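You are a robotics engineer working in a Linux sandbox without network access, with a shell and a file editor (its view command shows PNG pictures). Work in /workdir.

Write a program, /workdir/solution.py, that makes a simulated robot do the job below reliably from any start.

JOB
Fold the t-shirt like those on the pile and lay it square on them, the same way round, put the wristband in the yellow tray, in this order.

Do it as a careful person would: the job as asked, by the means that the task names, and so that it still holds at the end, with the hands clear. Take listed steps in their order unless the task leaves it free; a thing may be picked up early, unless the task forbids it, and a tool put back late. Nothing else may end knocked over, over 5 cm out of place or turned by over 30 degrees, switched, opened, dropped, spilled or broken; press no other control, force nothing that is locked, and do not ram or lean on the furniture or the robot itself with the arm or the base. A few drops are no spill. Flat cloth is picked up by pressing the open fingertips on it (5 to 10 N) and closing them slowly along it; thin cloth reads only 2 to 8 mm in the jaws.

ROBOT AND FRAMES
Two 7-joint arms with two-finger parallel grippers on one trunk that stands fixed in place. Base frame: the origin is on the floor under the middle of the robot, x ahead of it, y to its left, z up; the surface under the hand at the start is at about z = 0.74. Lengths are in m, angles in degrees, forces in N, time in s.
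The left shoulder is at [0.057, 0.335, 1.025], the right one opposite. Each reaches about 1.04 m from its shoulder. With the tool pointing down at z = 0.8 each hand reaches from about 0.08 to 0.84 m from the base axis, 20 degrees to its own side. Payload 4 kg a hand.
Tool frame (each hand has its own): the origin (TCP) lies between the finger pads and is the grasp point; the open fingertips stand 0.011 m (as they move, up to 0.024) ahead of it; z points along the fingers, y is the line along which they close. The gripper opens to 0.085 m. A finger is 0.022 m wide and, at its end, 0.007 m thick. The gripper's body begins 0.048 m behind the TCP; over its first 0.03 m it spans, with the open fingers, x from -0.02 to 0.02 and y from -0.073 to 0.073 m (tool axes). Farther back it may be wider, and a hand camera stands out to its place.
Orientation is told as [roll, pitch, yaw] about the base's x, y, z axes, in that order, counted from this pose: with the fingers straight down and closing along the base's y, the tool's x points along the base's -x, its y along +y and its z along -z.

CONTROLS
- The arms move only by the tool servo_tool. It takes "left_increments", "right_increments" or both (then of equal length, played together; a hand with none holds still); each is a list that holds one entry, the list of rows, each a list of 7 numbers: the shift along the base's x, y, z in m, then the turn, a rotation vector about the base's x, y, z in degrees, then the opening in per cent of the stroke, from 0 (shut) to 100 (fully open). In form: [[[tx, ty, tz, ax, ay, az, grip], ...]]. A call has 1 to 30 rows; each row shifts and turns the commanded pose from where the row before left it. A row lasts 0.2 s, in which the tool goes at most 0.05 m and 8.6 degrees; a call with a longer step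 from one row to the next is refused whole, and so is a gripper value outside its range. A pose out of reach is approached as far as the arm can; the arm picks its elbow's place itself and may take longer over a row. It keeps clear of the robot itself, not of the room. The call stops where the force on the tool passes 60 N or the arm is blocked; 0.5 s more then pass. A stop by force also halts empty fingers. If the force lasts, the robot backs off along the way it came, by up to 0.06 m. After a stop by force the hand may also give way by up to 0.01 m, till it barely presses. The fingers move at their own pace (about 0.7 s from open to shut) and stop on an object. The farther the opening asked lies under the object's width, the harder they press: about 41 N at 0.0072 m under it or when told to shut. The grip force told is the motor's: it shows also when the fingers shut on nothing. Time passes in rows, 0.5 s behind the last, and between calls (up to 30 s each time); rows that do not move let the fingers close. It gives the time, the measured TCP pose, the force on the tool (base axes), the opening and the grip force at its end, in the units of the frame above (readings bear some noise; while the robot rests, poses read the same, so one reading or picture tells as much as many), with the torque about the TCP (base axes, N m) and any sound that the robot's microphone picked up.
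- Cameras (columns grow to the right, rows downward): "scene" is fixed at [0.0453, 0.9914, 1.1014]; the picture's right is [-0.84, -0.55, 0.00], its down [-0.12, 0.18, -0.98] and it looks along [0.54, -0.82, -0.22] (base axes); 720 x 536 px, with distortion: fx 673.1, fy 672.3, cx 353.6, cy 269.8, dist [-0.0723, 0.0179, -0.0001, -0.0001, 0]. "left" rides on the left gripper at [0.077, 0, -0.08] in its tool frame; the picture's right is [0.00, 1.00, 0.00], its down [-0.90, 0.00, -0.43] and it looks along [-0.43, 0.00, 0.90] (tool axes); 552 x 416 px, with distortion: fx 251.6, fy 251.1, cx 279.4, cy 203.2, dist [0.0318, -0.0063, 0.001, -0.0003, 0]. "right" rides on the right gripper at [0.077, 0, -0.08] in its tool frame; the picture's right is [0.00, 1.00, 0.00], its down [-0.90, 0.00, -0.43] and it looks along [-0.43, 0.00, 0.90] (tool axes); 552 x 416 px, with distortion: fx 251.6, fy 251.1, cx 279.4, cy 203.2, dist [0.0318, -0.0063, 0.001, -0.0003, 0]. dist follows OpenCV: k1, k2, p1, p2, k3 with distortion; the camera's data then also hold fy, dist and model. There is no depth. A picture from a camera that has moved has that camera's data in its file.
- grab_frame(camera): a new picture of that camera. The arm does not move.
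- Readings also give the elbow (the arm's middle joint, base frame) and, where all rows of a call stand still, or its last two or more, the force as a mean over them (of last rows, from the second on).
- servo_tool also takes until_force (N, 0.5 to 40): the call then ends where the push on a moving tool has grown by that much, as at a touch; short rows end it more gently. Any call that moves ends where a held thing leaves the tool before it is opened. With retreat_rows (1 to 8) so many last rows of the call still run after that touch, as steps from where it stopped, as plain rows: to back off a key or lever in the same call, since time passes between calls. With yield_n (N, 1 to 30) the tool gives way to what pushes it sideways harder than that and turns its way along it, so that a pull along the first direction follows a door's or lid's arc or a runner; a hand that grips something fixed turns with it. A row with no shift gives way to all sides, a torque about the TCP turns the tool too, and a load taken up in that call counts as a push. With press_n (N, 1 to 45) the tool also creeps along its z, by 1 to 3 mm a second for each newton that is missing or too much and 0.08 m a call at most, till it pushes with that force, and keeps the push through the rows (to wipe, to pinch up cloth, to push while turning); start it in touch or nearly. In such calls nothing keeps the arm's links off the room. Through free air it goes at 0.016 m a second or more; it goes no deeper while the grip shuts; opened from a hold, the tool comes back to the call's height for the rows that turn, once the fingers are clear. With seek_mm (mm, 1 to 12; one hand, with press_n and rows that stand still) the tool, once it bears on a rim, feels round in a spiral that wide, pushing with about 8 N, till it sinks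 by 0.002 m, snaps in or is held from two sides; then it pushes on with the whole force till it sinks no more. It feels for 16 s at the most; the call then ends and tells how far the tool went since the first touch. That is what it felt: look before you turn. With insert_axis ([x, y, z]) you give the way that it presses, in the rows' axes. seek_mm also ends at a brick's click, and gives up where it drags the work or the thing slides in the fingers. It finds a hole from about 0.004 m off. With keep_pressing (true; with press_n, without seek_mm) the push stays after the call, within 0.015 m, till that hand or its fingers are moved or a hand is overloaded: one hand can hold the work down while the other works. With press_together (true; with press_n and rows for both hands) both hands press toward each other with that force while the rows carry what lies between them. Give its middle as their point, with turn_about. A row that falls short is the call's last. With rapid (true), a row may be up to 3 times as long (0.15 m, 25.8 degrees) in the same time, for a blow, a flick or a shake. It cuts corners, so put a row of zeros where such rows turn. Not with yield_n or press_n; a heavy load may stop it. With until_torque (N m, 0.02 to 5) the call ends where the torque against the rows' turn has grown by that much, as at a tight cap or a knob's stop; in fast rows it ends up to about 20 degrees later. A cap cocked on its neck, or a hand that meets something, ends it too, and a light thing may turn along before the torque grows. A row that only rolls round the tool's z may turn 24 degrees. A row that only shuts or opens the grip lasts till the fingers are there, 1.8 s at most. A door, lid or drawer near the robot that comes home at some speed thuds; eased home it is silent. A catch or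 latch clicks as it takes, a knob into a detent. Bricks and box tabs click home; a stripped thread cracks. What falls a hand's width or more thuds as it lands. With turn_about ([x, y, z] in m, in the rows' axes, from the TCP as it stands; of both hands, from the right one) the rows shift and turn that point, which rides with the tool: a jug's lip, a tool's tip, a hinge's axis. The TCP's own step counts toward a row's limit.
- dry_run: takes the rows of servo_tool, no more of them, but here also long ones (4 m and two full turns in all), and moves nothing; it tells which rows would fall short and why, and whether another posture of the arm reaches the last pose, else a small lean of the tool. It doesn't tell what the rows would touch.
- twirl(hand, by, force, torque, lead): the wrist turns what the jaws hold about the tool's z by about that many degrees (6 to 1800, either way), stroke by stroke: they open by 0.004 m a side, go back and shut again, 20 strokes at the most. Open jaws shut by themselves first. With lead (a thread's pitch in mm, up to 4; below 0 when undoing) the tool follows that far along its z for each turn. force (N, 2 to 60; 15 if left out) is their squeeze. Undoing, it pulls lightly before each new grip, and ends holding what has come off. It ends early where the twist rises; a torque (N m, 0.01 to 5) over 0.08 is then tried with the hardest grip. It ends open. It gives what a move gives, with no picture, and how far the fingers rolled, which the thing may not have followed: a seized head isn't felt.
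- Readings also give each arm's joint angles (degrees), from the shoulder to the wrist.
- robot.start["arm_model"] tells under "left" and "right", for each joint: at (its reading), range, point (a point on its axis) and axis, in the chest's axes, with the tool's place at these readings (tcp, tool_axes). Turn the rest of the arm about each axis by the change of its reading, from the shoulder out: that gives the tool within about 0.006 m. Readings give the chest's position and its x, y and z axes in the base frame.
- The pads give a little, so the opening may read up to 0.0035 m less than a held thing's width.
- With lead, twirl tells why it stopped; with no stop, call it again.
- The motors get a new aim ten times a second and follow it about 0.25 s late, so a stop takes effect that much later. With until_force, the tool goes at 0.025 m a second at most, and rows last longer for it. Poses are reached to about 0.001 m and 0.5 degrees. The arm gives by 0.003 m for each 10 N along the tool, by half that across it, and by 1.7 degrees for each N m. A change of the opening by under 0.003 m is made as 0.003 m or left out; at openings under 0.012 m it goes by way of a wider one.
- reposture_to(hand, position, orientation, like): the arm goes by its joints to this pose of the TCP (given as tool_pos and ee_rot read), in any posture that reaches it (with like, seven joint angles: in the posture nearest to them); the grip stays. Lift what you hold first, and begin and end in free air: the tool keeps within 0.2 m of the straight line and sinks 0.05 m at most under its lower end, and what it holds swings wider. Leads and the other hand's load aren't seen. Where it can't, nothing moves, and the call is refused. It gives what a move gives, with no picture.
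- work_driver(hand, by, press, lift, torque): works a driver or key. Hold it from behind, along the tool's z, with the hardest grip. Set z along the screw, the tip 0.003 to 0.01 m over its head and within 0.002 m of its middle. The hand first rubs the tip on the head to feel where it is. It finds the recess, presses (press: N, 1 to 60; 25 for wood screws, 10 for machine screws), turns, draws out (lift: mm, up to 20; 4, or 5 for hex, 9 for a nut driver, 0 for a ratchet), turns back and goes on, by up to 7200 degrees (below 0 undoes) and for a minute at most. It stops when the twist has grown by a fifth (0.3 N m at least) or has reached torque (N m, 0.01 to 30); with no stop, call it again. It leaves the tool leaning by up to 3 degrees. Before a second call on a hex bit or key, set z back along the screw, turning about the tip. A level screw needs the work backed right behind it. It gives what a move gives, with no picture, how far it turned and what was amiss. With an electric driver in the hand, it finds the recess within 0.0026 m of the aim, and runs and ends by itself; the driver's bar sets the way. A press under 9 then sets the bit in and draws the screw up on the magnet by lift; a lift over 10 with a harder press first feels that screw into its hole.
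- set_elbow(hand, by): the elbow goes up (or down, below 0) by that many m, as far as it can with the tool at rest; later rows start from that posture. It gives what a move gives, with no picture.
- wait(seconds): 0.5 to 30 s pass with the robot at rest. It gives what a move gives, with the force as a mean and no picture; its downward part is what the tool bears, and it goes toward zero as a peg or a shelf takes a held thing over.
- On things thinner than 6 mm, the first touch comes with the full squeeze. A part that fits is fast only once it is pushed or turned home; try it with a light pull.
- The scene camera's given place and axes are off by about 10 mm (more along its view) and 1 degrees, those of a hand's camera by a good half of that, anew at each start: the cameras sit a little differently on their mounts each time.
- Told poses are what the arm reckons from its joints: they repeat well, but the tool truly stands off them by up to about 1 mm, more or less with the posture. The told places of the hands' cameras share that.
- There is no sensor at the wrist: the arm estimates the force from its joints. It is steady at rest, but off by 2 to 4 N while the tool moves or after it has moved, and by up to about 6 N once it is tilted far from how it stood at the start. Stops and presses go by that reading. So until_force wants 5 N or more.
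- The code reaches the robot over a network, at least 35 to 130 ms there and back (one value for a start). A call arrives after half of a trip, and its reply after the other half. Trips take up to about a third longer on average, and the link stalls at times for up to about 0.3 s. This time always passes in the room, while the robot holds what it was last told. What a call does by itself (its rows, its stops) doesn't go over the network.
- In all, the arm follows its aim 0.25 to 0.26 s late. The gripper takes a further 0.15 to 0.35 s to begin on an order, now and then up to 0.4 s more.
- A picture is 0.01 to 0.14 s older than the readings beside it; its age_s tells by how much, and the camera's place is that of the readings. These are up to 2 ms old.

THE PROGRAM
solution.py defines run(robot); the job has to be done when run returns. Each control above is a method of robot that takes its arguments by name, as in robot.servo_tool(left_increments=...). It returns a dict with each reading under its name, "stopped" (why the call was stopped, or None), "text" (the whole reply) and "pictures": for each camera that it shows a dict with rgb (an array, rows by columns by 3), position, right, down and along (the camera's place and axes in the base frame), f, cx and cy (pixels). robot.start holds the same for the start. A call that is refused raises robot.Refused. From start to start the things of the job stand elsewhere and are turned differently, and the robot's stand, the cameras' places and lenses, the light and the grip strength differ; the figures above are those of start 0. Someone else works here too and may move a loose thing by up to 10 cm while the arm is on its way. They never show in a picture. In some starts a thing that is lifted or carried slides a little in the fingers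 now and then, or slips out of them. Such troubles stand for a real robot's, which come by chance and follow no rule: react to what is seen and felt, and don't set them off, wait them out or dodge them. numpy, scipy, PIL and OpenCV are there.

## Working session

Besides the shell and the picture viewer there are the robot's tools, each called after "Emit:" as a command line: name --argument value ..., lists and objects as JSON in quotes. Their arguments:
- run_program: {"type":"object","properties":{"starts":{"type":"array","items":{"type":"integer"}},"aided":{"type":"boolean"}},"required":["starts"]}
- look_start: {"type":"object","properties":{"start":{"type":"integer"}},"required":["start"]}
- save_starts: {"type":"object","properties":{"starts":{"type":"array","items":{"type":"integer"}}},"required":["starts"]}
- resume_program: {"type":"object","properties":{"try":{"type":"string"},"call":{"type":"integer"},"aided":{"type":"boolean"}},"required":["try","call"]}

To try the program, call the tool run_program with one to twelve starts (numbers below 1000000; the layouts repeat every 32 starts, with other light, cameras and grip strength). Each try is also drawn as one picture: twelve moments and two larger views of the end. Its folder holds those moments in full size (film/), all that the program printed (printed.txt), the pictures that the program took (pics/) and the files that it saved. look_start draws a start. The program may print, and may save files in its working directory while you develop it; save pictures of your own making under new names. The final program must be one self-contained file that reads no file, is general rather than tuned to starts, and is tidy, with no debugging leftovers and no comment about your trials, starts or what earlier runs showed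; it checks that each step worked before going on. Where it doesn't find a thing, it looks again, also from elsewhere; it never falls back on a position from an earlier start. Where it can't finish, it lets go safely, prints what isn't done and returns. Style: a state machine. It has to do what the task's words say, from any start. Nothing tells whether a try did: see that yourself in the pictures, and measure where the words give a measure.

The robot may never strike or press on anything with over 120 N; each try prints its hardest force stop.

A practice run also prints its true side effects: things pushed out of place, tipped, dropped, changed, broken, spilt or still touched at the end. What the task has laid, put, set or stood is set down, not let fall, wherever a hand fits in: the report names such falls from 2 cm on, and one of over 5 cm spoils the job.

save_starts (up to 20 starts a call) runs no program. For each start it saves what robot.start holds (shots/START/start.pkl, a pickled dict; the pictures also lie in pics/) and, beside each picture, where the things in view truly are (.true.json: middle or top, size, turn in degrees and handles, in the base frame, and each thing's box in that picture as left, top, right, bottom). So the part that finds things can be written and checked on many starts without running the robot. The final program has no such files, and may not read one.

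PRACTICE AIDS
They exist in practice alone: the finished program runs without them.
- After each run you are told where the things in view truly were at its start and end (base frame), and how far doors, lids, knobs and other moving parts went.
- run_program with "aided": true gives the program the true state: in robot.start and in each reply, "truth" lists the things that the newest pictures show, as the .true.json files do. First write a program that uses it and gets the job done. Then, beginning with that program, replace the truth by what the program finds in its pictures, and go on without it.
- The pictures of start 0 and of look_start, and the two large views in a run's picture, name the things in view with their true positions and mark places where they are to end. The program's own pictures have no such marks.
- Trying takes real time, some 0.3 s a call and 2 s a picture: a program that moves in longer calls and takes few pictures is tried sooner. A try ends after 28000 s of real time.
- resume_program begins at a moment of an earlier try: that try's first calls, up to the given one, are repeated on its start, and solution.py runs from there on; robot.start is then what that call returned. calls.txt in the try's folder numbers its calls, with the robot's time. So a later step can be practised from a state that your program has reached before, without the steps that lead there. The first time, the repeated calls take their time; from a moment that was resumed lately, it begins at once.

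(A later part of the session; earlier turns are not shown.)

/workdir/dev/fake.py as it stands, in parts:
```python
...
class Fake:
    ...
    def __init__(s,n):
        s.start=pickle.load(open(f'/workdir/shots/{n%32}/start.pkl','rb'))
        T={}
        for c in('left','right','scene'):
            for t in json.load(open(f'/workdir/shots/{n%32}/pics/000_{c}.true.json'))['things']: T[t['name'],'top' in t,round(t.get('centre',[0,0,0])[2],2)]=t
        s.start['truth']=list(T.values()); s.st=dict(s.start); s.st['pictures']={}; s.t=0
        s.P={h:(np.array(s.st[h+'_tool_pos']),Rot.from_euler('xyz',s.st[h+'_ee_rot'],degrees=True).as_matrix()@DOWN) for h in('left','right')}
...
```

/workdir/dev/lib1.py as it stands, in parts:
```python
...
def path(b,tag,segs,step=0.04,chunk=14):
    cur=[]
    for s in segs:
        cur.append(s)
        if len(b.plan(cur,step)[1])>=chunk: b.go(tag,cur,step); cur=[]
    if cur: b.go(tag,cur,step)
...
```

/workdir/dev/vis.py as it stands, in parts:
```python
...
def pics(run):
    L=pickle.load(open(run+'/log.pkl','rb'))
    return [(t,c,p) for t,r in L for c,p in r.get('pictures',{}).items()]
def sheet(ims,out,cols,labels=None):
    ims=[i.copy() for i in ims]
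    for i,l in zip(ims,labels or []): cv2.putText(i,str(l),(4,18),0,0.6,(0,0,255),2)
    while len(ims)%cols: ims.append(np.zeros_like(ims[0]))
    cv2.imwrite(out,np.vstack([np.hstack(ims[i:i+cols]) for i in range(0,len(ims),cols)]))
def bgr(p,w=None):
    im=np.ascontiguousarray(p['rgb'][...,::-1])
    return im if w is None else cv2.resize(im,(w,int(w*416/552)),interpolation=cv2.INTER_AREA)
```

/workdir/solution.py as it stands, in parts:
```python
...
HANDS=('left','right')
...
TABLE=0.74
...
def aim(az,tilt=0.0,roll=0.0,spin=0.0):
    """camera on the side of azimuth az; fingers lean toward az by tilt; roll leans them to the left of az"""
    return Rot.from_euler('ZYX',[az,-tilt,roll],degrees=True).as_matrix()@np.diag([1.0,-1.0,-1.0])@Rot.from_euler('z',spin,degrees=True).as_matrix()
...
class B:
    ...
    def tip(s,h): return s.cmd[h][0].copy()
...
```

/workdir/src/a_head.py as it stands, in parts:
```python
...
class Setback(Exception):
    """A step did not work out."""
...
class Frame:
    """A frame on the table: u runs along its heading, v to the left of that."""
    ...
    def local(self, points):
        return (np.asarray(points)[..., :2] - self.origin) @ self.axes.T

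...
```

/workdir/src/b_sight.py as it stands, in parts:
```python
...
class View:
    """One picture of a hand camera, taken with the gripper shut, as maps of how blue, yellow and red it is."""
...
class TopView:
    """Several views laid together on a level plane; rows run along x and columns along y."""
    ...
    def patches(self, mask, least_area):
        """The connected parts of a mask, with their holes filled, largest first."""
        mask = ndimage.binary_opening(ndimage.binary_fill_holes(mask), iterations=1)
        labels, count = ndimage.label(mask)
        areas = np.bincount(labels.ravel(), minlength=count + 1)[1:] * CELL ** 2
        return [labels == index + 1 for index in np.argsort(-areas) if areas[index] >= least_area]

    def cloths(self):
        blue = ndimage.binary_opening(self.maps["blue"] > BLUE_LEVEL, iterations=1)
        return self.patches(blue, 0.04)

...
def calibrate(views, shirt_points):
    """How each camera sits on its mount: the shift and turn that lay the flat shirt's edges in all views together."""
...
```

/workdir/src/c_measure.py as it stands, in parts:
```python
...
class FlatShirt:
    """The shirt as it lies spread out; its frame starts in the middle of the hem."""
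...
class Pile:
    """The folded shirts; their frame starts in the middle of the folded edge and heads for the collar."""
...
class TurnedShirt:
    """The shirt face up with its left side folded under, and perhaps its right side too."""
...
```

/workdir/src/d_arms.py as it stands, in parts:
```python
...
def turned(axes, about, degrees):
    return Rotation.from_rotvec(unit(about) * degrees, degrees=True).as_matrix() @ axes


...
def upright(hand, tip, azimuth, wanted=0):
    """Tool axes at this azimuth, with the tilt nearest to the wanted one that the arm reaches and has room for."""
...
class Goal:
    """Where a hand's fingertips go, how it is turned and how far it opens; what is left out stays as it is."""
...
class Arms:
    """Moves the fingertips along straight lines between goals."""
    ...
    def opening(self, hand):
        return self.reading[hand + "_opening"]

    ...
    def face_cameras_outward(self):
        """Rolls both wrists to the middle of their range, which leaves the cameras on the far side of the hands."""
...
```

```bash
cd /workdir && cat > src/e_job.py <<'E'
# ---------------------------------------------------------------------------------------------- the job

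K = dict(gap=0.044, yaw=6, zn=0.335, zf=0.43, on=0.105, of=0.18, du=0.015, vn=0.202, vf=0.326,
         w=0.280, h2=0.0, d2=0.015, roll2n=30, roll2f=10, u2n=0.05, u2f=0.075, z2=0.016,
         in3=0.02, tl=45, tr=25, d3=0.025, roll3r=40, spin3l=40, z3=0.02, p3=0.002)


class Job:
    def __init__(self, robot):
        self.robot = robot
        self.arms = Arms(robot)
        self.mounts = {hand: np.zeros(6) for hand in HANDS}

    # ------------------------------------------------------------------ looking

    def views_from(self, **places):
        """Pictures taken with the fingertips at (x, y, z, azimuth) for each hand named."""
        arms = self.arms
        low = {hand: Goal(arms.tip(hand) * [1, 1, 0] + [0, 0, 0.88]) for hand in places if arms.tip(hand)[2] < 0.86}
        high = {hand: Goal(place[:3], aim(place[3], 10), 0.0) for hand, place in places.items()}
        arms.move(*([low] if low else []), high)
        return [View(hand, self.robot.grab_frame(camera=hand)["pictures"][hand]) for hand in places]

    def look_at_shirt(self, y):
        edge = self.pile.frame.origin[0]
        views = []
        for x in (edge + 0.46, edge + 0.09):
            views += self.views_from(left=(x, y + 0.2, 1.15, 0), right=(x, y - 0.2, 1.15, 0))
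        top = TopView(views, self.mounts)
        masks = [mask for mask in top.cloths() if abs(np.median(top.xy[mask][:, 1]) - y) < 0.2]
        if not masks:
            raise Setback("the shirt is not in view")
        return TurnedShirt(top, masks[0], self.flat)

    def look_at_pile(self, middle):
        top = TopView(self.views_from(right=(middle[0] - 0.075, middle[1], 1.2, 0)), self.mounts, PILE_TOP - 0.004)
        masks = [mask for mask in top.cloths() if np.linalg.norm(top.xy[mask].mean(0) - middle[:2]) < 0.15]
        if not masks:
            raise Setback("the pile is not in view")
        return Pile(top, masks[0])

    def survey(self):
        self.arms.face_cameras_outward()
        views = self.views_from(left=(0.5, 0.5, 1.15, 90), right=(0.5, -0.45, 1.15, -90))
        for x in (0.72, 0.34):
            views += self.views_from(left=(x, 0.3, 1.15, 0), right=(x, -0.15, 1.15, 0))
        top = TopView(views, self.mounts)
        self.mounts = calibrate(views, top.xy[top.cloths()[0]])
        top = TopView(views, self.mounts)
        shirt, pile = top.cloths()[:2]
        self.flat = FlatShirt(top, shirt)
        top = TopView(views, self.mounts, 0.76)
        self.tray = top.xy[top.patches(top.maps["yellow"] > 0.25, 0.01)[0]].mean(0)
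        self.band = top.xy[top.patches(top.maps["red"] > 0.15, 0.001)[0]].mean(0)
        self.pile = self.look_at_pile(top.xy[pile].mean(0))

    # ------------------------------------------------------------------ handling cloth

    def pinch(self, spots, lift=0.0):
        """Takes up cloth at a (point, axes, slide) for each hand; the hand slides so far while its fingers shut."""
        arms = self.arms
        spots = dict(spots)
        for attempt in range(3):
            down = {hand: point + UP * (lift - 0.0002 - 0.001 * attempt + 0.011 * abs(axes[2, 0]))
                    for hand, (point, axes, _) in spots.items()}
            arms.move({hand: Goal(down[hand] + 0.06 * UP, spots[hand][1], K['gap']) for hand in spots},
                      {hand: Goal(down[hand] + 0.016 * UP) for hand in spots})
            arms.move({"rows": 2, **{hand: Goal(down[hand]) for hand in spots}},
                      {"rows": 5, **{hand: Goal(down[hand] + spots[hand][2], None, 0.0) for hand in spots}},
                      {hand: Goal() for hand in spots})
            spots = {hand: spot for hand, spot in spots.items() if arms.opening(hand) < 0.0022}
            if not spots:
                return
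            arms.move({hand: Goal(None, None, K['gap']) for hand in spots})
        raise Setback("the cloth stays on the table")

    def carry(self, *waypoints):
        self.arms.move(*waypoints, stride=0.04, per_call=13)
        if min(self.arms.opening(hand) for hand in HANDS) < 0.001:
            raise Setback("the cloth has slipped from the fingers")

    def let_go(self, away):
        arms = self.arms
        arms.move({hand: Goal(None, None, 0.03) for hand in HANDS},
                  {hand: Goal(arms.tip(hand) + away) for hand in HANDS},
                  {hand: Goal(arms.tip(hand) + 1.5 * away + 0.06 * UP) for hand in HANDS})

    # ------------------------------------------------------------------ folding

    def free_place(self):
        """A frame for the turned shirt that is clear of the pile and the tray and within reach."""
        yaw = math.radians(K['yaw'])
        pile_side = self.pile.outline[:, 1].max()
        for y in np.arange(0.04, 0.3, 0.005):
            frame = Frame((self.pile.frame.origin[0] - 0.012, y), yaw)
            cuff = frame.at(*self.flat.sleeve_tip * [1, -1])
            if (y - self.flat.width / 2 > pile_side + 0.02 and cuff[1] > self.tray[1] + 0.075
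                    and np.linalg.norm(cuff + [0.02, 0.05, 0] - SHOULDER["left"]) < 0.98):
                break
        return frame

    def turn_over(self):
        flat, gap = self.flat, K['gap']
        place = self.free_place()
        start, end = math.degrees(flat.frame.yaw), math.degrees(place.yaw)
        along, across = (np.append(axis, 0) for axis in flat.frame.axes)
        corner = flat.frame.at(0.026 + gap / 2, flat.width / 2 - 0.013)
        cuff = flat.frame.at(flat.sleeve_tip[0], flat.sleeve_tip[1] - 0.003 - gap / 2)
        self.pinch({"right": (corner, upright("right", corner, start + 85), along * gap / 2),
                    "left": (cuff, upright("left", cuff, start), -across * gap / 2)})
        half = K['w'] / 2

        def both(near_v, near_z, far_v, far_z):
            near = place.at(0.026 + gap + K['du'], near_v, TABLE + near_z)
            far = place.at(flat.sleeve_tip[0] + K['du'], far_v, TABLE + far_z)
            return {"right": Goal(near, upright("right", near, end + 85)), "left": Goal(far, aim(end, 9))}

        zn, zf, vn, vf = K['zn'], K['zf'], -K['vn'], -K['vf']
        self.carry(both(half + K['on'], zn, half + K['of'], zf))
        self.carry(both(half - 0.05, zn, half - 0.06, zf),
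                   both((half - 0.05 + vn) / 2, (zn + 0.04) / 2, (half - 0.06 + vn) / 2, (zf + 0.14) / 2),
                   both(vn + 0.01, 0.04, vn, 0.14), both(vn, 0.012, vf, 0.012))
        self.let_go(np.zeros(3))
        self.shirt = self.look_at_shirt(place.at(0.35, -0.08)[1])

    def tuck_side(self):
        frame, gap, half = self.shirt.frame, K['gap'], K['w'] / 2
        heading = math.degrees(frame.yaw)
        along, across = (np.append(axis, 0) for axis in frame.axes)
        near_u = max(K['u2n'], self.shirt.hem + K['u2n'] - 0.01)
        far_u = self.flat.length - K['u2f']
        near, far = frame.at(near_u, -half), frame.at(far_u, -half)
        near_axes, far_axes = upright("right", near, heading), upright("left", far, heading)
        self.pinch({"right": (near, near_axes, across * gap / 2), "left": (far, far_axes, across * gap / 2)})
        held = -half + gap / 2
        height = half - held + K['h2']

        def both(v, z, near_roll, far_roll):
            return {"right": Goal(frame.at(near_u, v, TABLE + z), turned(near_axes, along, near_roll)),
                    "left": Goal(frame.at(far_u, v, TABLE + z), turned(far_axes, along, far_roll))}

        self.carry(both(half - 0.02, height, 15, 0))
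        self.carry(both(held - K['d2'], K['z2'], K['roll2n'], K['roll2f']))
        self.let_go(-0.02 * across)
        self.shirt = self.look_at_shirt(frame.at(0.35, 0)[1])

    def stack(self):
        shirt, gap = self.shirt, K['gap']
        self.pile = pile = self.look_at_pile(self.pile.frame.at(self.pile.length / 2, 0))
        frame = shirt.frame
        u = self.flat.length - pile.length - 0.006
        sides = {"left": shirt.left @ [1, u] - K['in3'], "right": shirt.right @ [1, u] + K['in3']}
        middle = (sides["left"] + sides["right"]) / 2
        heading = math.degrees(frame.yaw)
        axes = {"left": aim(heading - 90, K['tl']), "right": aim(heading + 90, K['tr'])}
        self.pinch({hand: (frame.at(u, sides[hand]), axes[hand], np.zeros(3)) for hand in HANDS}, K['p3'])
        hang = pile.length + 0.006 - gap / 2
        heading = math.degrees(pile.frame.yaw)
        along, across = (np.append(axis, 0) for axis in pile.frame.axes)

        def over_pile(u, z, turn):
            left = aim(heading - 90, K['tl'] + turn * (62 - K['tl']))
            return {"left": Goal(pile.frame.at(u, sides["left"] - middle, PILE_TOP + z),
                                 turned(left, left[:, 2], -turn * K['spin3l'])),
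                    "right": Goal(pile.frame.at(u, sides["right"] - middle, PILE_TOP + z),
                                  turned(aim(heading + 90, K['tr']), across, -turn * K['roll3r']))}

        self.carry({hand: Goal(frame.at(u, sides[hand], PILE_TOP + hang + 0.03)) for hand in HANDS})
        self.carry(over_pile(pile.length + K['d3'], hang + 0.03, 0))
        self.carry(over_pile(pile.length + K['d3'] - 0.01, hang, 0), over_pile(gap / 2 + 0.03, K['z3'] + 0.02, 0.9),
                   over_pile(gap / 2, K['z3'], 1))
        self.let_go(-0.02 * along)
        self.arms.move({"left": Goal((0.45, 0.1, 1.05), aim(0, 10))})
        self.stacked = self.look_at_pile(pile.frame.at(pile.length / 2, 0))


E
cat > dev/wrap.py <<'E'
import os, pickle, time, traceback
def start_no(): return int(os.getcwd().split('start')[-1].split('_')[0])
class Spy:
    """logs calls; replays the first n calls of an earlier try"""
    def __init__(s,robot,replay=None,n=0):
        s.r=robot; s.Refused=robot.Refused; s.log=[]; s.f=open('trace.txt','w'); s.t0=time.time(); s.queue=[]; s.start=robot.start
        if replay:
            L=pickle.load(open('/workdir/runs/%s/log.pkl'%replay,'rb')); s.start=L[0][1]; s.queue=L[1:n+1]
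        s.log.append(('start',s.start)); s.tag=''
    def say(s,*a): print(*a,file=s.f,flush=True)
    def __getattr__(s,name):
        def call(**kw):
            if s.queue: r=s.queue.pop(0)[1]
            else: r=getattr(s.r,name)(**kw)
            s.log.append((s.tag,r))
            if name=='servo_tool':
                n=len([v for k,v in kw.items() if 'incr' in k][0][0])
                s.say('#%d %s n=%d t=%.1f wall=%.0f'%(len(s.log)-1,s.tag,n,r.get('time_s',-1),time.time()-s.t0),r.get('stopped') or '',' | '.join(l for l in r['text'].split('\n') if ':' not in l[:34] and 'joints allow' not in l))
                for h in HANDS:
                    if h+'_increments' in kw: s.say('    ',h[0],r[h+'_tool_pos'],'F',r[h+'_force'],'o',r[h+'_opening'],np.round(r.get(h+'_joint angles')).astype(int))
            return r
        return call
    def save(s): pickle.dump(s.log,open('log.pkl','wb'))
def show(spy,job):
    np.set_printoptions(precision=3,suppress=True,linewidth=200)
    s=getattr(job,'shirt',None); out=[]
    if spy.tag=='survey': out=['flat',job.flat.frame.origin,'%.1f'%math.degrees(job.flat.frame.yaw),'L %.3f'%job.flat.length,'pile',job.pile.frame.origin,'%.1f %.3f %.3f'%(math.degrees(job.pile.frame.yaw),job.pile.width,job.pile.length),'place',job.free_place().origin]
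    elif spy.tag in('turn_over','tuck_side') and hasattr(s,'emblem'):
        out=['o',s.frame.origin,'yaw %.1f'%math.degrees(s.frame.yaw),'hem %.3f'%s.hem,'L',np.array([s.left@[1,u] for u in(.05,.65)]),'R',np.array([s.right@[1,u] for u in(.05,.65)])]
    elif spy.tag=='stack' and hasattr(job,'stacked'):
        p,q=job.pile,job.stacked; P=p.frame.local(q.outline)
        out=['u',np.array([P[:,0].min(),P[:,0].max()-p.length]),'v',np.array([P[:,1].min()+p.width/2,P[:,1].max()-p.width/2]),'emblem',None if q.emblem is None else p.frame.local(q.emblem)-p.frame.local(p.emblem)]
    spy.say('==',spy.tag,*out); print(spy.tag,*out)
def run(robot):
    spy=Spy(robot,*REPLAY); n=start_no(); V=VARIANT(n); K.update(V); spy.say(V)
    job=Job(spy)
    try:
        if AIR: air(job)
        for name in STEPS:
            spy.tag=name
            try: getattr(job,name)()
            except Setback as e:
                print(name,'SETBACK',e); spy.say('SETBACK',e)
                if not AIR: break
            show(spy,job)
            if hasattr(job,'mounts'): pickle.dump(job.mounts,open('mounts.pkl','wb'))
    except Exception: spy.say(traceback.format_exc()); print(traceback.format_exc()[-400:])
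    finally: spy.save()
def air(job):
    class S: pass
    def look(y):
        s=S(); s.frame=job.free_place(); s.hem=0.0; s.left=np.array([.14,0]); s.right=np.array([-.14,0])
        e=job.pile.frame.origin[0]
        for x in (e+.46,e+.09): job.arms.move({'left':Goal((x,y+.2,1.15),aim(0,10),0.),'right':Goal((x,y-.2,1.15),aim(0,10),0.)})
        return s
    job.look_at_shirt=look
    job.arms.opening=lambda h:0.004
    p=job.pinch; job.pinch=lambda spots,lift=0:p(spots,0.03)
    m=job.arms.move
    def move(*w,**k):
        for g in w:
            for h in HANDS:
                if h in g and g[h].tip is not None: g[h].tip[2]=max(g[h].tip[2],0.77)
        try: m(*w,**k)
        except Setback as e: print(job.robot.tag,'#',len(job.robot.log)-1,e); job.robot.say('SETBACK',e)
    job.arms.move=move
REPLAY=(); AIR=False; STEPS=('survey','turn_over','tuck_side','stack')
def VARIANT(n): return {}
E
cat > dev/build.sh <<'E'
#!/bin/bash
# build.sh [cfg.py]: with a cfg the dev wrapper is added
cd /workdir
if [ -n "$1" ]; then cat src/[a-e]_*.py dev/wrap.py "$1" > solution.py; else cat src/*.py > solution.py; fi
python3 -m py_compile solution.py && rm -rf __pycache__
E
chmod +x dev/build.sh; echo 'AIR=True' > dev/cfg.py; dev/build.sh dev/cfg.py
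cat > dev/fake2.py <<'E'
"""kinematic stand-in: pictures come from an earlier run of the same layout"""
import pickle,sys,os,runpy,numpy as np
from scipy.spatial.transform import Rotation as Rot
DOWN=np.diag([-1.,1,-1])
class Fake:
    class Refused(Exception): pass
    def __init__(s,run):
        L=pickle.load(open(f'/workdir/runs/{run}/log.pkl','rb')); n=int(run.split('start')[1].split('_')[0])
        s.start=L[0][1] if L[0][0]=='start' else pickle.load(open(f'/workdir/shots/{n%32}/start.pkl','rb'))
        s.pics=[(t,c,p) for t,r in L for c,p in r.get('pictures',{}).items() if t!='start']
        s.st=dict(s.start); s.st['pictures']={}; s.t=0; s.used=set()
        s.P={h:(np.array(s.st[h+'_tool_pos']),Rot.from_euler('xyz',s.st[h+'_ee_rot'],degrees=True).as_matrix()@DOWN) for h in('left','right')}
    def servo_tool(s,left_increments=None,right_increments=None,**kw):
        for h,r in(('left',left_increments),('right',right_increments)):
            if not r: continue
            p,R=s.P[h]; assert len(r[0])<=30; ws=[]
            for w in r[0]:
                assert np.linalg.norm(w[:3])<=0.05 and np.linalg.norm(w[3:6])<=8.6 and -1e-9<=w[6]<=100,w
                p=p+w[:3]; R=Rot.from_rotvec(w[3:6],degrees=True).as_matrix()@R
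                ws.append(np.linalg.norm(p-0.309*R[:,2]-[0.057,0.335 if h=='left' else -0.335,1.025]))
            if min(ws)<0.255 or max(ws)>0.728: print('REACH',h,round(s.t,1),round(min(ws),3),round(max(ws),3))
            s.P[h]=p,R; s.st[h+'_tool_pos']=[round(float(v),4) for v in p]; s.st[h+'_ee_rot']=list(Rot.from_matrix(R@DOWN).as_euler('xyz',degrees=True)); s.st[h+'_opening']=max(0.004,w[6]*0.00085); n=len(r[0])
        s.t+=n*0.2+0.6; s.st['time_s']=s.t; s.st['text']=''; s.st['stopped']=None
        return dict(s.st)
    def grab_frame(s,camera):
        p,R=s.P[camera]; at=p+R@[0.077,0,-0.08]
        i=min((i for i,x in enumerate(s.pics) if x[1]==camera),key=lambda i:np.linalg.norm(s.pics[i][2]['position']-at)+.3*np.linalg.norm(s.pics[i][2]['right']-R[:,1])+1e-4*i+.01*(i in s.used)); s.used.add(i)
        return {**s.st,'pictures':{camera:s.pics[i][2]}}
for run in sys.argv[1:]:
    os.makedirs(f'/tmp/fake{run}',exist_ok=True); os.chdir(f'/tmp/fake{run}')
    F=Fake(run); runpy.run_path('/workdir/solution.py')['run'](F); print(run,'sim time',round(F.t))
E
python3 dev/fake2.py 009_start25 009_start6 009_start13
```

```text
survey flat [0.166 0.194] 2.0 L 0.709 pile [ 0.21  -0.368] 0.3 0.279 0.348 place [0.198 0.085]
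turn_over
tuck_side
stack u [-0.008  0.   ] v [-0.008  0.005] emblem [0. 0.]
009_start25 sim time 80
survey flat [ 0.278 -0.028] -0.2 L 0.714 pile [ 0.326 -0.578] 3.3 0.278 0.333 place [0.314 0.215]
turn_over
tuck_side
stack u [-0.028  0.   ] v [-0.006  0.004] emblem [0. 0.]
009_start6 sim time 86
survey flat [0.306 0.083] -2.7 L 0.700 pile [ 0.326 -0.491] 2.8 0.276 0.329 place [0.314 0.195]
turn_over
tuck_side
stack u [-0.029  0.   ] v [-0.007  0.005] emblem [0. 0.]
009_start13 sim time 83
```

Emit:
run_program --starts '[25,13,30,8,4,6]'

```text
start 25: the program ran to its end; ended at 101 s after 38 calls; force stops 0; side effects: none; picture: runs/010_start25/film.png
truly, at the start (base frame, m): blue antistatic t-shirt middle [0.539, 0.206, 0.742], its own corners (two of the hem, then the upper outer ends) [[0.181, -0.055, 0.742], [0.168, 0.441, 0.731], [0.705, 0.571, 0.752], [0.733, -0.148, 0.741]], the middle of its top edge [0.852, 0.218, 0.742], 100% lying open; wristband middle [0.711, 0.605, 0.75], turned -44.0 degrees; yellow tray top [0.645, -0.31, 0.744], turned -90.0 degrees; folded blue t-shirt middle [0.377, -0.366, 0.769], turned -89.0 degrees; folded blue t-shirt middle [0.395, -0.373, 0.749], turned -91.0 degrees
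truly, at the end (base frame, m): blue antistatic t-shirt middle [0.539, 0.206, 0.742], its own corners (two of the hem, then the upper outer ends) [[0.181, -0.055, 0.742], [0.168, 0.441, 0.731], [0.705, 0.571, 0.752], [0.733, -0.148, 0.741]], the middle of its top edge [0.852, 0.218, 0.742], 100% lying open; wristband middle [0.711, 0.605, 0.75], turned -44.0 degrees; yellow tray top [0.645, -0.31, 0.744], turned -90.0 degrees
survey flat [0.168 0.194] 2.2 L 0.708 pile [ 0.198 -0.371] 1.2 0.275 0.357 place [0.186 0.085]
turn_over
tuck_side # 22 a move ended early: out of reach
tuck_side # 23 a move ended early: out of reach
tuck_side # 26 a move ended early: out of reach
tuck_side # 27 a move ended early: out of reach
tuck_side
stack u [-0.001  0.   ] v [-0.006  0.005] emblem [0.    0.001]

start 13: the program ran to its end; ended at 103 s after 39 calls; force stops 0; side effects: none; picture: runs/010_start13/film.png
truly, at the start (base frame, m): blue antistatic t-shirt middle [0.675, 0.065, 0.742], its own corners (two of the hem, then the upper outer ends) [[0.297, -0.167, 0.742], [0.32, 0.33, 0.742], [0.873, 0.418, 0.742], [0.841, -0.304, 0.741]], the middle of its top edge [0.984, 0.052, 0.742], 100% lying open; wristband middle [0.66, 0.443, 0.75], turned -77.0 degrees; yellow tray top [0.745, -0.46, 0.744], turned -90.0 degrees; folded blue t-shirt middle [0.476, -0.484, 0.769], turned -87.0 degrees; folded blue t-shirt middle [0.493, -0.488, 0.749], turned -90.0 degrees; yellow tray middle [0.745, -0.46, 0.752], turned -90.0 degrees
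truly, at the end (base frame, m): blue antistatic t-shirt middle [0.675, 0.065, 0.742], its own corners (two of the hem, then the upper outer ends) [[0.297, -0.167, 0.742], [0.32, 0.33, 0.742], [0.873, 0.418, 0.742], [0.841, -0.304, 0.741]], the middle of its top edge [0.984, 0.052, 0.742], 100% lying open; wristband middle [0.66, 0.443, 0.75], turned -77.0 degrees
survey flat [0.307 0.082] -2.6 L 0.698 pile [ 0.297 -0.493] 2.7 0.276 0.357 place [0.285 0.145]
turn_over
tuck_side
stack u [-0.001  0.   ] v [-0.006  0.006] emblem [0.    0.001]

start 30: the program ran to its end; ended at 106 s after 39 calls; force stops 0; side effects: none; picture: runs/010_start30/film.png
truly, at the start (base frame, m): blue antistatic t-shirt middle [0.6, -0.03, 0.742], its own corners (two of the hem, then the upper outer ends) [[0.233, -0.279, 0.742], [0.233, 0.219, 0.741], [0.783, 0.332, 0.742], [0.782, -0.392, 0.741]], the middle of its top edge [0.913, -0.03, 0.742], 100% lying open; wristband middle [0.627, 0.408, 0.75], turned 15.0 degrees; yellow tray top [0.695, -0.51, 0.744], turned -90.0 degrees; folded blue t-shirt middle [0.423, -0.58, 0.769], turned -89.0 degrees; yellow tray middle [0.695, -0.51, 0.752], turned -90.0 degrees; folded blue t-shirt middle [0.441, -0.586, 0.749], turned -91.0 degrees
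truly, at the end (base frame, m): blue antistatic t-shirt middle [0.6, -0.03, 0.742], its own corners (two of the hem, then the upper outer ends) [[0.233, -0.279, 0.742], [0.233, 0.219, 0.741], [0.783, 0.332, 0.742], [0.782, -0.392, 0.741]], the middle of its top edge [0.913, -0.03, 0.742], 100% lying open; wristband middle [0.627, 0.408, 0.75], turned 15.0 degrees; yellow tray top [0.695, -0.51, 0.744], turned -90.0 degrees
survey flat [ 0.228 -0.03 ] -0.1 L 0.710 pile [ 0.245 -0.586] 0.9 0.273 0.353 place [0.233 0.065]
turn_over
tuck_side
stack u [-0.003 -0.   ] v [-0.008  0.004] emblem [-0. -0.]

start 8: the program ran to its end; ended at 100 s after 39 calls; force stops 0; side effects: none; picture: runs/010_start8/film.png
truly, at the start (base frame, m): blue antistatic t-shirt middle [0.55, 0.02, 0.742], its own corners (two of the hem, then the upper outer ends) [[0.183, -0.229, 0.742], [0.183, 0.269, 0.741], [0.733, 0.382, 0.742], [0.732, -0.342, 0.741]], the middle of its top edge [0.863, 0.02, 0.742], 100% lying open; wristband middle [0.589, 0.403, 0.75], turned 77.0 degrees; yellow tray top [0.645, -0.46, 0.744], turned -90.0 degrees; folded blue t-shirt middle [0.373, -0.467, 0.769], turned -89.0 degrees; yellow tray middle [0.645, -0.46, 0.752], turned -90.0 degrees; folded blue t-shirt middle [0.391, -0.474, 0.749], turned -92.0 degrees
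truly, at the end (base frame, m): blue antistatic t-shirt middle [0.55, 0.02, 0.742], its own corners (two of the hem, then the upper outer ends) [[0.183, -0.229, 0.742], [0.183, 0.269, 0.741], [0.733, 0.382, 0.742], [0.732, -0.342, 0.741]], the middle of its top edge [0.863, 0.02, 0.742], 100% lying open; wristband middle [0.589, 0.403, 0.75], turned 77.0 degrees; yellow tray top [0.645, -0.46, 0.744], turned -90.0 degrees
survey flat [0.176 0.022] -0.3 L 0.715 pile [ 0.194 -0.469] 0.5 0.274 0.355 place [0.182 0.04 ]
turn_over
tuck_side
stack u [-0.001  0.   ] v [-0.006  0.004] emblem [0. 0.]

start 4: the program ran to its end; ended at 15 s after 10 calls; force stops 0; side effects: none; picture: runs/010_start4/film.png
truly, at the start (base frame, m): blue antistatic t-shirt middle [0.56, 0.155, 0.741], its own corners (two of the hem, then the upper outer ends) [[0.213, -0.075, 0.697], [0.217, 0.414, 0.716], [0.756, 0.51, 0.741], [0.727, -0.214, 0.741]], the middle of its top edge [0.872, 0.143, 0.742], 100% lying open; wristband middle [0.468, 0.57, 0.75], turned -70.0 degrees; yellow tray top [0.695, -0.36, 0.744], turned -90.0 degrees; folded blue t-shirt middle [0.429, -0.406, 0.769], turned -87.0 degrees; folded blue t-shirt middle [0.446, -0.41, 0.749], turned -90.0 degrees
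truly, at the end (base frame, m): blue antistatic t-shirt middle [0.56, 0.155, 0.741], its own corners (two of the hem, then the upper outer ends) [[0.213, -0.075, 0.697], [0.217, 0.414, 0.716], [0.756, 0.51, 0.741], [0.727, -0.214, 0.741]], the middle of its top edge [0.872, 0.143, 0.742], 100% lying open; wristband middle [0.468, 0.57, 0.75], turned -70.0 degrees; yellow tray top [0.695, -0.36, 0.744], turned -90.0 degrees
Traceback (most recent call last):
  File "solution.py", line 653, in run
    try: getattr(job,name)()
         ~~~~~~~~~~~~~~~~~^^
  File "solution.py", line 490, in survey
    self.band = top.xy[top.patches(top.maps["red"] > 0.15, 0.001)[0]].mean(0)
                       ~~~~~~~~~~~~~~~~~~~~~~~~~~~~~~~~~~~~~~~~~~^^^
IndexError: list index out of range

start 6: the program ran to its end; ended at 102 s after 40 calls; force stops 0; side effects: none; picture: runs/010_start6/film.png
truly, at the start (base frame, m): blue antistatic t-shirt middle [0.65, -0.03, 0.742], its own corners (two of the hem, then the upper outer ends) [[0.283, -0.279, 0.742], [0.283, 0.219, 0.741], [0.833, 0.332, 0.742], [0.832, -0.392, 0.741]], the middle of its top edge [0.963, -0.03, 0.742], 100% lying open; wristband middle [0.684, 0.442, 0.75], turned 74.0 degrees; yellow tray top [0.745, -0.51, 0.744], turned -90.0 degrees; folded blue t-shirt middle [0.477, -0.568, 0.769], turned -87.0 degrees; folded blue t-shirt middle [0.493, -0.572, 0.749], turned -89.0 degrees; yellow tray middle [0.745, -0.51, 0.752], turned -90.0 degrees
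truly, at the end (base frame, m): blue antistatic t-shirt middle [0.65, -0.03, 0.742], its own corners (two of the hem, then the upper outer ends) [[0.283, -0.279, 0.742], [0.283, 0.219, 0.741], [0.833, 0.332, 0.742], [0.832, -0.392, 0.741]], the middle of its top edge [0.963, -0.03, 0.742], 100% lying open; wristband middle [0.684, 0.442, 0.75], turned 74.0 degrees; yellow tray top [0.745, -0.51, 0.744], turned -90.0 degrees
survey flat [ 0.279 -0.028] -0.4 L 0.716 pile [ 0.299 -0.579] 3.0 0.277 0.358 place [0.287 0.16 ]
turn_over
tuck_side
stack u [-0.001  0.   ] v [-0.007  0.005] emblem [0. 0.]
```

```bash
cd /workdir && sed -n '/^#17/,/^#28/p' runs/010_start25/trace.txt | cut -c1-420; cat > /tmp/v.py <<'E'
import sys,json; sys.path.insert(0,'dev')
from vis import *
P=[x for x in pics('runs/010_start4') if x[0]!='start']
sheet([bgr(p,460) for t,c,p in P],'view/a.png',3,[t+' '+c for t,c,p in P])
for n in range(32):
    for t in json.load(open(f'/workdir/shots/{n}/pics/000_scene.true.json'))['things']:
        if 'anti' in t['name'] and (min(c[2] for c in t['own_corners'])<0.738 or max(c[2] for c in t['own_corners'])>0.745): print(n,t['own_corners'],t['neck'])
E
python3 /tmp/v.py
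```

```text
#17 turn_over n=11 t=38.0 wall=219  
     l [0.7539, -0.1761, 0.7914] F [0.3, 0.6, 1.2] o 0.0 [ 33  75 -23  31  35  48 -56]
     r [0.2916, -0.1051, 0.794] F [0.6, -0.2, -0.4] o 0.0 [ 69  32  34 130 142 -28 -94]
#18 turn_over n=4 t=40.8 wall=225  
     l [0.7528, -0.1761, 0.8504] F [0.8, -0.3, -1.2] o 0.03 [ 32  71 -26  32  36  51 -56]
     r [0.2917, -0.1053, 0.854] F [-0.3, -0.6, -0.5] o 0.03 [  79   24   45  126  153  -39 -104]
#19 turn_over n=13 t=46.1 wall=249  
     l [0.6549, 0.2415, 1.1737] F [0.4, -0.1, 1.6] o 0.0 [  0  40 -33  30  25 104 -17]
     r [0.6526, -0.1573, 1.1741] F [-0.8, 0.4, -0.2] o 0.0 [  36   53  109   32   96 -117 -176]
#20 turn_over n=9 t=49.4 wall=271  right hand out of reach, approached as far as the arm can: row 9 (row 9: the arm would meet the robot's body; short by 0.009 m and 0.0 degrees)
     l [0.2856, 0.2418, 1.1739] F [0.8, -0.8, 1.0] o 0.0 [-25 -20 -29  96  -9  91  -5]
     r [0.293, -0.157, 1.1744] F [0.4, -0.5, -0.6] o 0.0 [ 100   48  144   93  141 -117 -149]
== turn_over
#21 tuck_side n=16 t=53.3 wall=306  
     l [0.8218, 0.0108, 0.815] F [0.1, 0.9, 1.8] o 0.0443 [ 21  73 -33  33  54  59 -53]
     r [0.2595, -0.0479, 0.81] F [0.6, -0.5, -0.2] o 0.0443 [ 100   92  116  125  104 -112 -147]
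#22 tuck_side n=8 t=56.3 wall=310  
     l [0.8174, 0.0334, 0.7963] F [0.0, 0.1, 0.8] o 0.0 [ 18  72 -31  40  55  55 -56]
     r [0.2577, -0.034, 0.7947] F [-0.1, -0.1, 0.0] o 0.0 [ 100   97  118  124  100 -117 -149]
SETBACK a move ended early: out of reach
#23 tuck_side n=9 t=57.3 wall=315  right hand out of reach, approached as far as the arm can: row 1 (row 1: the arm would meet the robot's body; short by 0.034 m and 2.0 degrees)
     l [0.8142, 0.0596, 0.821] F [-0.2, -0.3, 0.7] o 0.0 [ 15  68 -32  46  54  54 -56]
     r [0.2579, -0.0315, 0.797] F [-0.1, 0.4, -0.1] o 0.0 [ 100   97  118  124  100 -117 -150]
SETBACK a move ended early: out of reach
#24 tuck_side n=4 t=58.8 wall=325  
     l [0.8169, 0.0147, 0.7914] F [0.3, 0.2, 0.9] o 0.0 [ 25  76 -27  31  58  62 -53]
     r [0.2522, -0.0534, 0.792] F [0.1, 0.2, -2.3] o 0.0 [  81   77   94  140   95 -110 -114]
#25 tuck_side n=4 t=61.0 wall=333  
     l [0.8179, -0.0147, 0.8498] F [-0.5, -0.4, 2.1] o 0.03 [ 27  72 -28  31  57  62 -53]
     r [0.2561, -0.0827, 0.8518] F [0.4, -0.4, -1.1] o 0.03 [  79   59   95  138  109  -98 -116]
#26 tuck_side n=12 t=64.5 wall=353  right hand out of reach, approached as far as the arm can: row 11 (row 11: joint 6, 7 at its end (1 is at the shoulder); short by 0.026 m and 2.0 degrees)
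     l [0.6673, 0.294, 1.147] F [-0.4, -0.4, 0.7] o 0.0021 [-11  40 -47  40  34  96 -17]
     r [0.5992, -0.0802, 1.1308] F [-0.6, -0.8, -0.5] o 0.0021 [  49   55  107   45  102 -118 -175]
SETBACK a move ended early: out of reach
#27 tuck_side n=9 t=67.0 wall=372  right hand out of reach, approached as far as the arm can: row 9 (row 9: the arm would meet the robot's body; short by 0.034 m and 1.0 degrees)
     l [0.2825, 0.3207, 1.1738] F [0.4, -0.5, 1.7] o 0.0 [-51 -24 -26  99 -15  94  24]
     r [0.3166, -0.0787, 1.1691] F [-0.3, -0.7, -1.4] o 0.0 [ 100   50  135   85  133 -117 -164]
SETBACK a move ended early: out of reach
== tuck_side
#28 stack n=7 t=69.1 wall=385  
4 [[0.213, -0.075, 0.697], [0.217, 0.414, 0.716], [0.756, 0.51, 0.741], [0.727, -0.214, 0.741]] [0.872, 0.143, 0.742]
17 [[0.214, -0.115, 0.702], [0.216, 0.377, 0.725], [0.764, 0.468, 0.741], [0.731, -0.256, 0.741]] [0.878, 0.1, 0.742]
25 [[0.181, -0.055, 0.742], [0.168, 0.441, 0.731], [0.705, 0.571, 0.752], [0.733, -0.148, 0.741]] [0.852, 0.218, 0.742]
29 [[0.221, -0.054, 0.732], [0.225, 0.443, 0.74], [0.776, 0.548, 0.742], [0.763, -0.175, 0.741]] [0.901, 0.184, 0.742]
```

View /workdir/view/a.png

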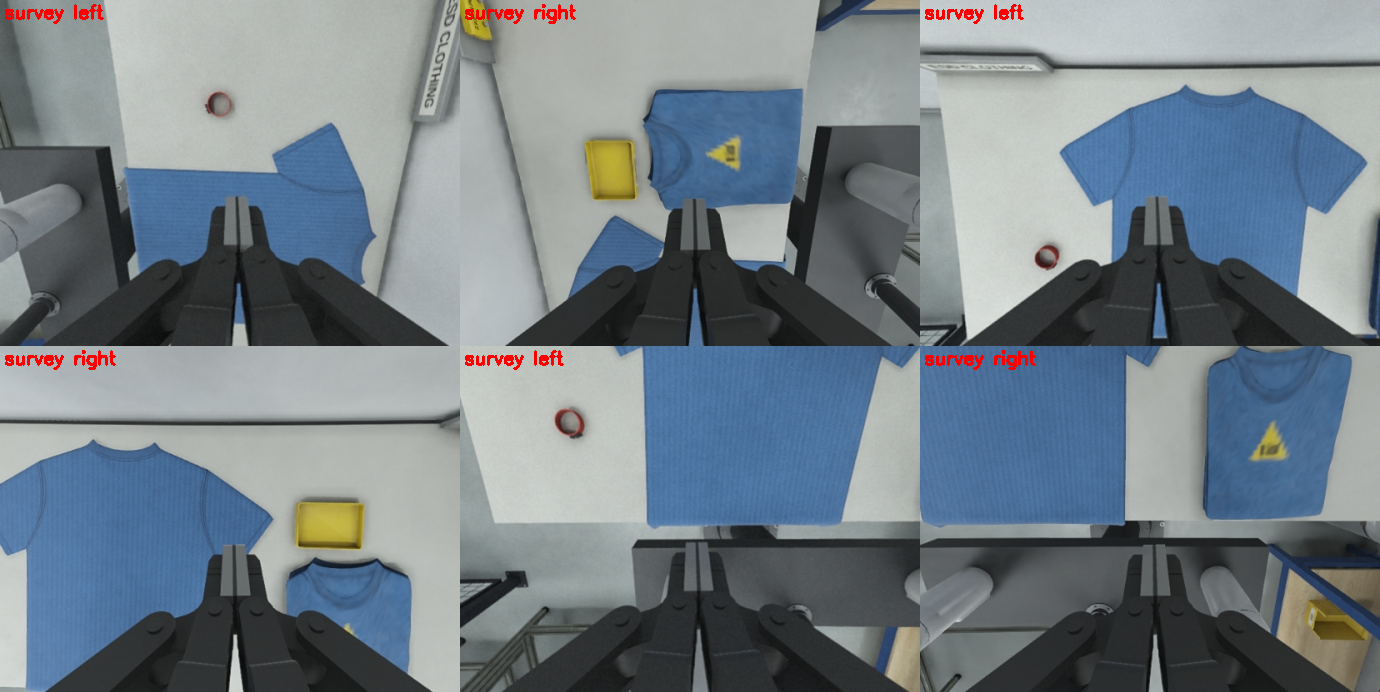

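```bash
cd /workdir && cat > dev/j.py <<'E'
import sys,pickle,numpy as np
for run in sys.argv[1:]:
    L=pickle.load(open('/workdir/runs/'+run+'/log.pkl','rb')); print(run)
    for i,(t,r) in enumerate(L):
        if r.get('pictures') or t=='survey': continue
        f=lambda h:'%5.2f %5.2f %4.2f '%tuple(r[h+'_tool_pos'])+' '.join('%4d'%v for v in r[h+'_joint angles'])
        print('%2d %s'%(i,t[:4]),f('left'),'|',f('right'),'!' if 'reach' in r['text'] or r.get('stopped') else '')
E
python3 dev/j.py 010_start25 | head -10; python3 dev/j.py 010_start8;  python3 dev/j.py 010_start6
```

```text
010_start25
13 turn  0.69  0.56 0.81  -17   61    9   48   -9   70   22 |  0.21  0.41 0.81   87   58   20   96   30  -38  -34 
14 turn  0.69  0.54 0.79  -15   61    9   51   -9   67   21 |  0.23  0.41 0.79   84   61   19   94   32  -39  -34 
15 turn  0.69  0.46 1.19  -20   39  -33   28   24   96   -1 |  0.24  0.33 1.09   90   31   39   70  135  -57 -133 
16 turn  0.73  0.08 1.05   15   51  -28   30   28   85  -34 |  0.28  0.04 0.95   93   26   48   99  158  -63 -127 
17 turn  0.75 -0.18 0.79   32   75  -23   31   34   47  -55 |  0.29 -0.11 0.79   69   31   34  129  142  -28  -93 
18 turn  0.75 -0.18 0.85   32   70  -25   32   36   51  -55 |  0.29 -0.11 0.85   78   23   45  126  153  -39 -103 
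19 turn  0.65  0.24 1.17    0   39  -32   29   25  103  -16 |  0.65 -0.16 1.17   36   52  108   32   95 -117 -175 
20 turn  0.29  0.24 1.17  -24  -19  -29   96   -8   91   -5 |  0.29 -0.16 1.17   99   48  144   92  141 -116 -148 !
21 tuck  0.82  0.01 0.81   20   73  -32   33   54   59  -53 |  0.26 -0.05 0.81  100   91  116  125  104 -112 -146 
010_start8
13 turn  0.71  0.37 0.81    0   59    8   52   -8   68    8 |  0.22  0.25 0.81   55   46  -26   92   31   28  -12 
14 turn  0.71  0.35 0.80    1   60    8   53   -8   66    6 |  0.25  0.25 0.80   53   48  -26   91   31   27  -10 
15 turn  0.69  0.42 1.19  -10   37   -9   28    7   96    0 |  0.24  0.28 1.10   47   34  -42   64   18   64    7 
16 turn  0.73  0.04 1.05   23   50   -6   31   10   81  -33 |  0.27 -0.01 0.95   25   21  -41  104   16   60   17 
17 turn  0.75 -0.22 0.79   38   75   -5   32   14   38  -51 |  0.29 -0.15 0.79   17   29  -26  133   34   23   17 
18 turn  0.75 -0.22 0.85   38   70   -5   31   14   42  -51 |  0.29 -0.15 0.85    7   21  -38  129   23   35   28 
19 turn  0.65  0.20 1.17   10   37   -9   30    9  101  -15 |  0.65 -0.20 1.17    8   38  -16   30   14  101  -16 
20 turn  0.28  0.20 1.17    8  -14  -19   94    0   89  -28 |  0.28 -0.20 1.17    2  -14  -22   94   -1   90  -24 
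21 tuck  0.82 -0.03 0.82   30   71  -10   35   40   50  -57 |  0.25 -0.09 0.81   30   27  -27  130   27   27  -73 
22 tuck  0.82 -0.01 0.80   28   70  -10   43   44   44  -61 |  0.24 -0.07 0.79   36   31  -23  128   29   25  -77 
23 tuck  0.79  0.23 1.02    1   40  -21   65   36   46  -38 |  0.22  0.16 1.02   41   25  -40   87   12   59  -75 
24 tuck  0.82 -0.03 0.79   33   75   -8   32   46   53  -58 |  0.25 -0.10 0.79  -12   45  -47  137   16   10  -33 
25 tuck  0.82 -0.06 0.85   34   71   -8   32   45   54  -56 |  0.26 -0.13 0.85  -29   39  -63  134   13   26  -31 
26 tuck  0.65  0.28 1.18   -2   37  -27   32   19  102  -12 |  0.65 -0.12 1.17   10   42  -44   29   36  101  -29 
27 tuck  0.28  0.28 1.18  -24  -21  -21   97   -8   91    2 |  0.28 -0.12 1.17  -16  -10  -52   88   -2   89  -35 
28 stac  0.28  0.28 1.18  -24  -20  -21   97   -8   91    1 |  0.29 -0.46 1.22  -20  -10   12   83   -3   98   32 
30 stac  0.52  0.22 0.81  -23   48  -15  106  -50   45  138 |  0.55 -0.05 0.81    6   47  -17   88  -18   41   91 
31 stac  0.52  0.22 0.80  -23   50  -14  106  -51   44  141 |  0.55 -0.05 0.80    6   49  -17   89  -18   39   92 
32 stac  0.52  0.22 1.17  -21   19  -11   77  -40   88   97 |  0.55 -0.05 1.17    9   31  -17   46  -14   94   70 
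33 stac  0.55 -0.06 1.17    9   27  -17   65  -33   68   69 |  0.56 -0.32 1.17  -19   32  -13   46  -18  106   96 
34 stac  0.57 -0.33 1.16   38   49  -11   31  -25   58   49 |  0.57 -0.59 1.17  -44   42  -18   27  -12  109  113 
35 stac  0.22 -0.33 0.81   27   88  -72  110  -17  -46   52 |  0.20 -0.60 0.82 -129   60  -54  114    9   48  175 
36 stac  0.19 -0.33 0.87   30   80  -75  114  -26  -49   50 |  0.17 -0.60 0.88 -140   62  -71  112   17   61  163 
37 stac  0.45  0.10 1.07  -13   40  -91   85 -130  -91  105 |  0.17 -0.60 0.88 -140   62  -70  112   17   60  163 
38 stac  0.45  0.10 1.07  -13   39  -91   85 -130  -91  105 |  0.29 -0.47 1.22 -166   12 -140   82    3   98   26 
010_start6
13 turn  0.81  0.33 0.81    4   67   14   35  -14   67    5 |  0.33  0.21 0.81   52   47  -15   83   11   40   14 
14 turn  0.81  0.30 0.80    5   68   14   36  -14   66    3 |  0.35  0.21 0.80   50   50  -15   81   11   40   16 
15 turn  0.79  0.53 1.19  -11   41   17   30  -16   74   14 |  0.35  0.39 1.09   40   42  -38   65    1   30   30 
16 turn  0.83  0.16 1.05   17   51   16   32  -12   69  -14 |  0.38  0.11 0.95   41   38  -23   72   14   72   25 
17 turn  0.85 -0.10 0.79   33   76   17   33  -16   33  -29 |  0.39 -0.03 0.79   28   40  -19  104   20   38   31 
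18 turn  0.85 -0.10 0.85   33   71   17   33  -16   36  -29 |  0.39 -0.03 0.85   26   34  -23  101   17   47   33 
19 turn  0.75  0.32 1.17    4   39   13   31  -10   85    2 |  0.75 -0.09 1.17   20   41   -1   30    5   78  -20 
20 turn  0.38  0.32 1.17   16   -6   11   89    2   86   -4 |  0.39 -0.08 1.17   37    7   -6   75    7   89  -42 
21 tuck  0.92  0.09 0.81   28   73   21   38    6   30  -40 |  0.35  0.03 0.81   44   38   -8  101    7   41  -51 
22 tuck  0.92  0.11 0.79   27   73   21   43    6   25  -39 |  0.35  0.05 0.79   47   41   -8   99    7   40  -53 
23 tuck  0.89  0.35 1.02    1   47    2   56    5   32  -10 |  0.32  0.28 1.02   57   42  -12   50    0   74  -59 
24 tuck  0.92  0.09 0.79   31   79   27   33   11   35  -42 |  0.35  0.02 0.79    6   45  -37  121  -10    6  -15 
25 tuck  0.92  0.06 0.85   32   74   26   33   11   36  -41 |  0.35 -0.01 0.85   -1   36  -42  121  -11   16  -15 
26 tuck  0.75  0.40 1.17   -5   39    3   31   -3   85    6 |  0.75 -0.01 1.17   23   43  -14   30   17   73  -30 
27 tuck  0.38  0.40 1.17  -10   -4    3   88   -1   86   13 |  0.38 -0.00 1.17   37   16  -19   64   13   93  -54 
28 stac  0.38  0.40 1.17  -10   -4    3   88   -1   86   13 |  0.40 -0.57 1.22  -19    9   27   64  -12   99   43 
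30 stac  0.62  0.33 0.81  -26   58   -7   76  -40   66  129 |  0.65  0.07 0.81   20   63  -10   50  -16   59   79 
31 stac  0.62  0.34 0.80  -26   59   -7   76  -40   64  130 |  0.65  0.07 0.80   19   64  -10   50  -16   58   80 
32 stac  0.62  0.33 1.17  -25   39   -8   42  -39  104   94 |  0.65  0.07 1.17   20   43  -11   29  -16   84   64 
33 stac  0.65 -0.06 1.17   14   44   -8   35  -34   82   64 |  0.67 -0.33 1.17  -18   42  -12   28  -22  103   94 
34 stac  0.66 -0.42 1.16   44   58   -6   32  -41   21   61 |  0.68 -0.68 1.17  -43   44   -9   28  -19   85  120 
35 stac  0.50 -0.43 0.98   39   57  -30   65  -48    3   67 |  0.51 -0.69 0.99  -67   37  -16   76  -29   66  159 
36 stac  0.31 -0.44 0.81   33   86  -69   82  -31  -25   63 |  0.31 -0.71 0.81 -107   64  -49   89    1   57  174 
37 stac  0.28 -0.44 0.87   34   78  -69   85  -38  -28   62 |  0.28 -0.71 0.88 -116   65  -64   88   12   66  162 
38 stac  0.45  0.10 1.08  -13   37  -87   85 -133  -89  108 |  0.28 -0.71 0.88 -116   65  -64   88   12   66  162 
39 stac  0.44  0.10 1.08  -13   37  -87   85 -133  -89  108 |  0.40 -0.57 1.22  -62   11  -30   63    0   98   32 
```

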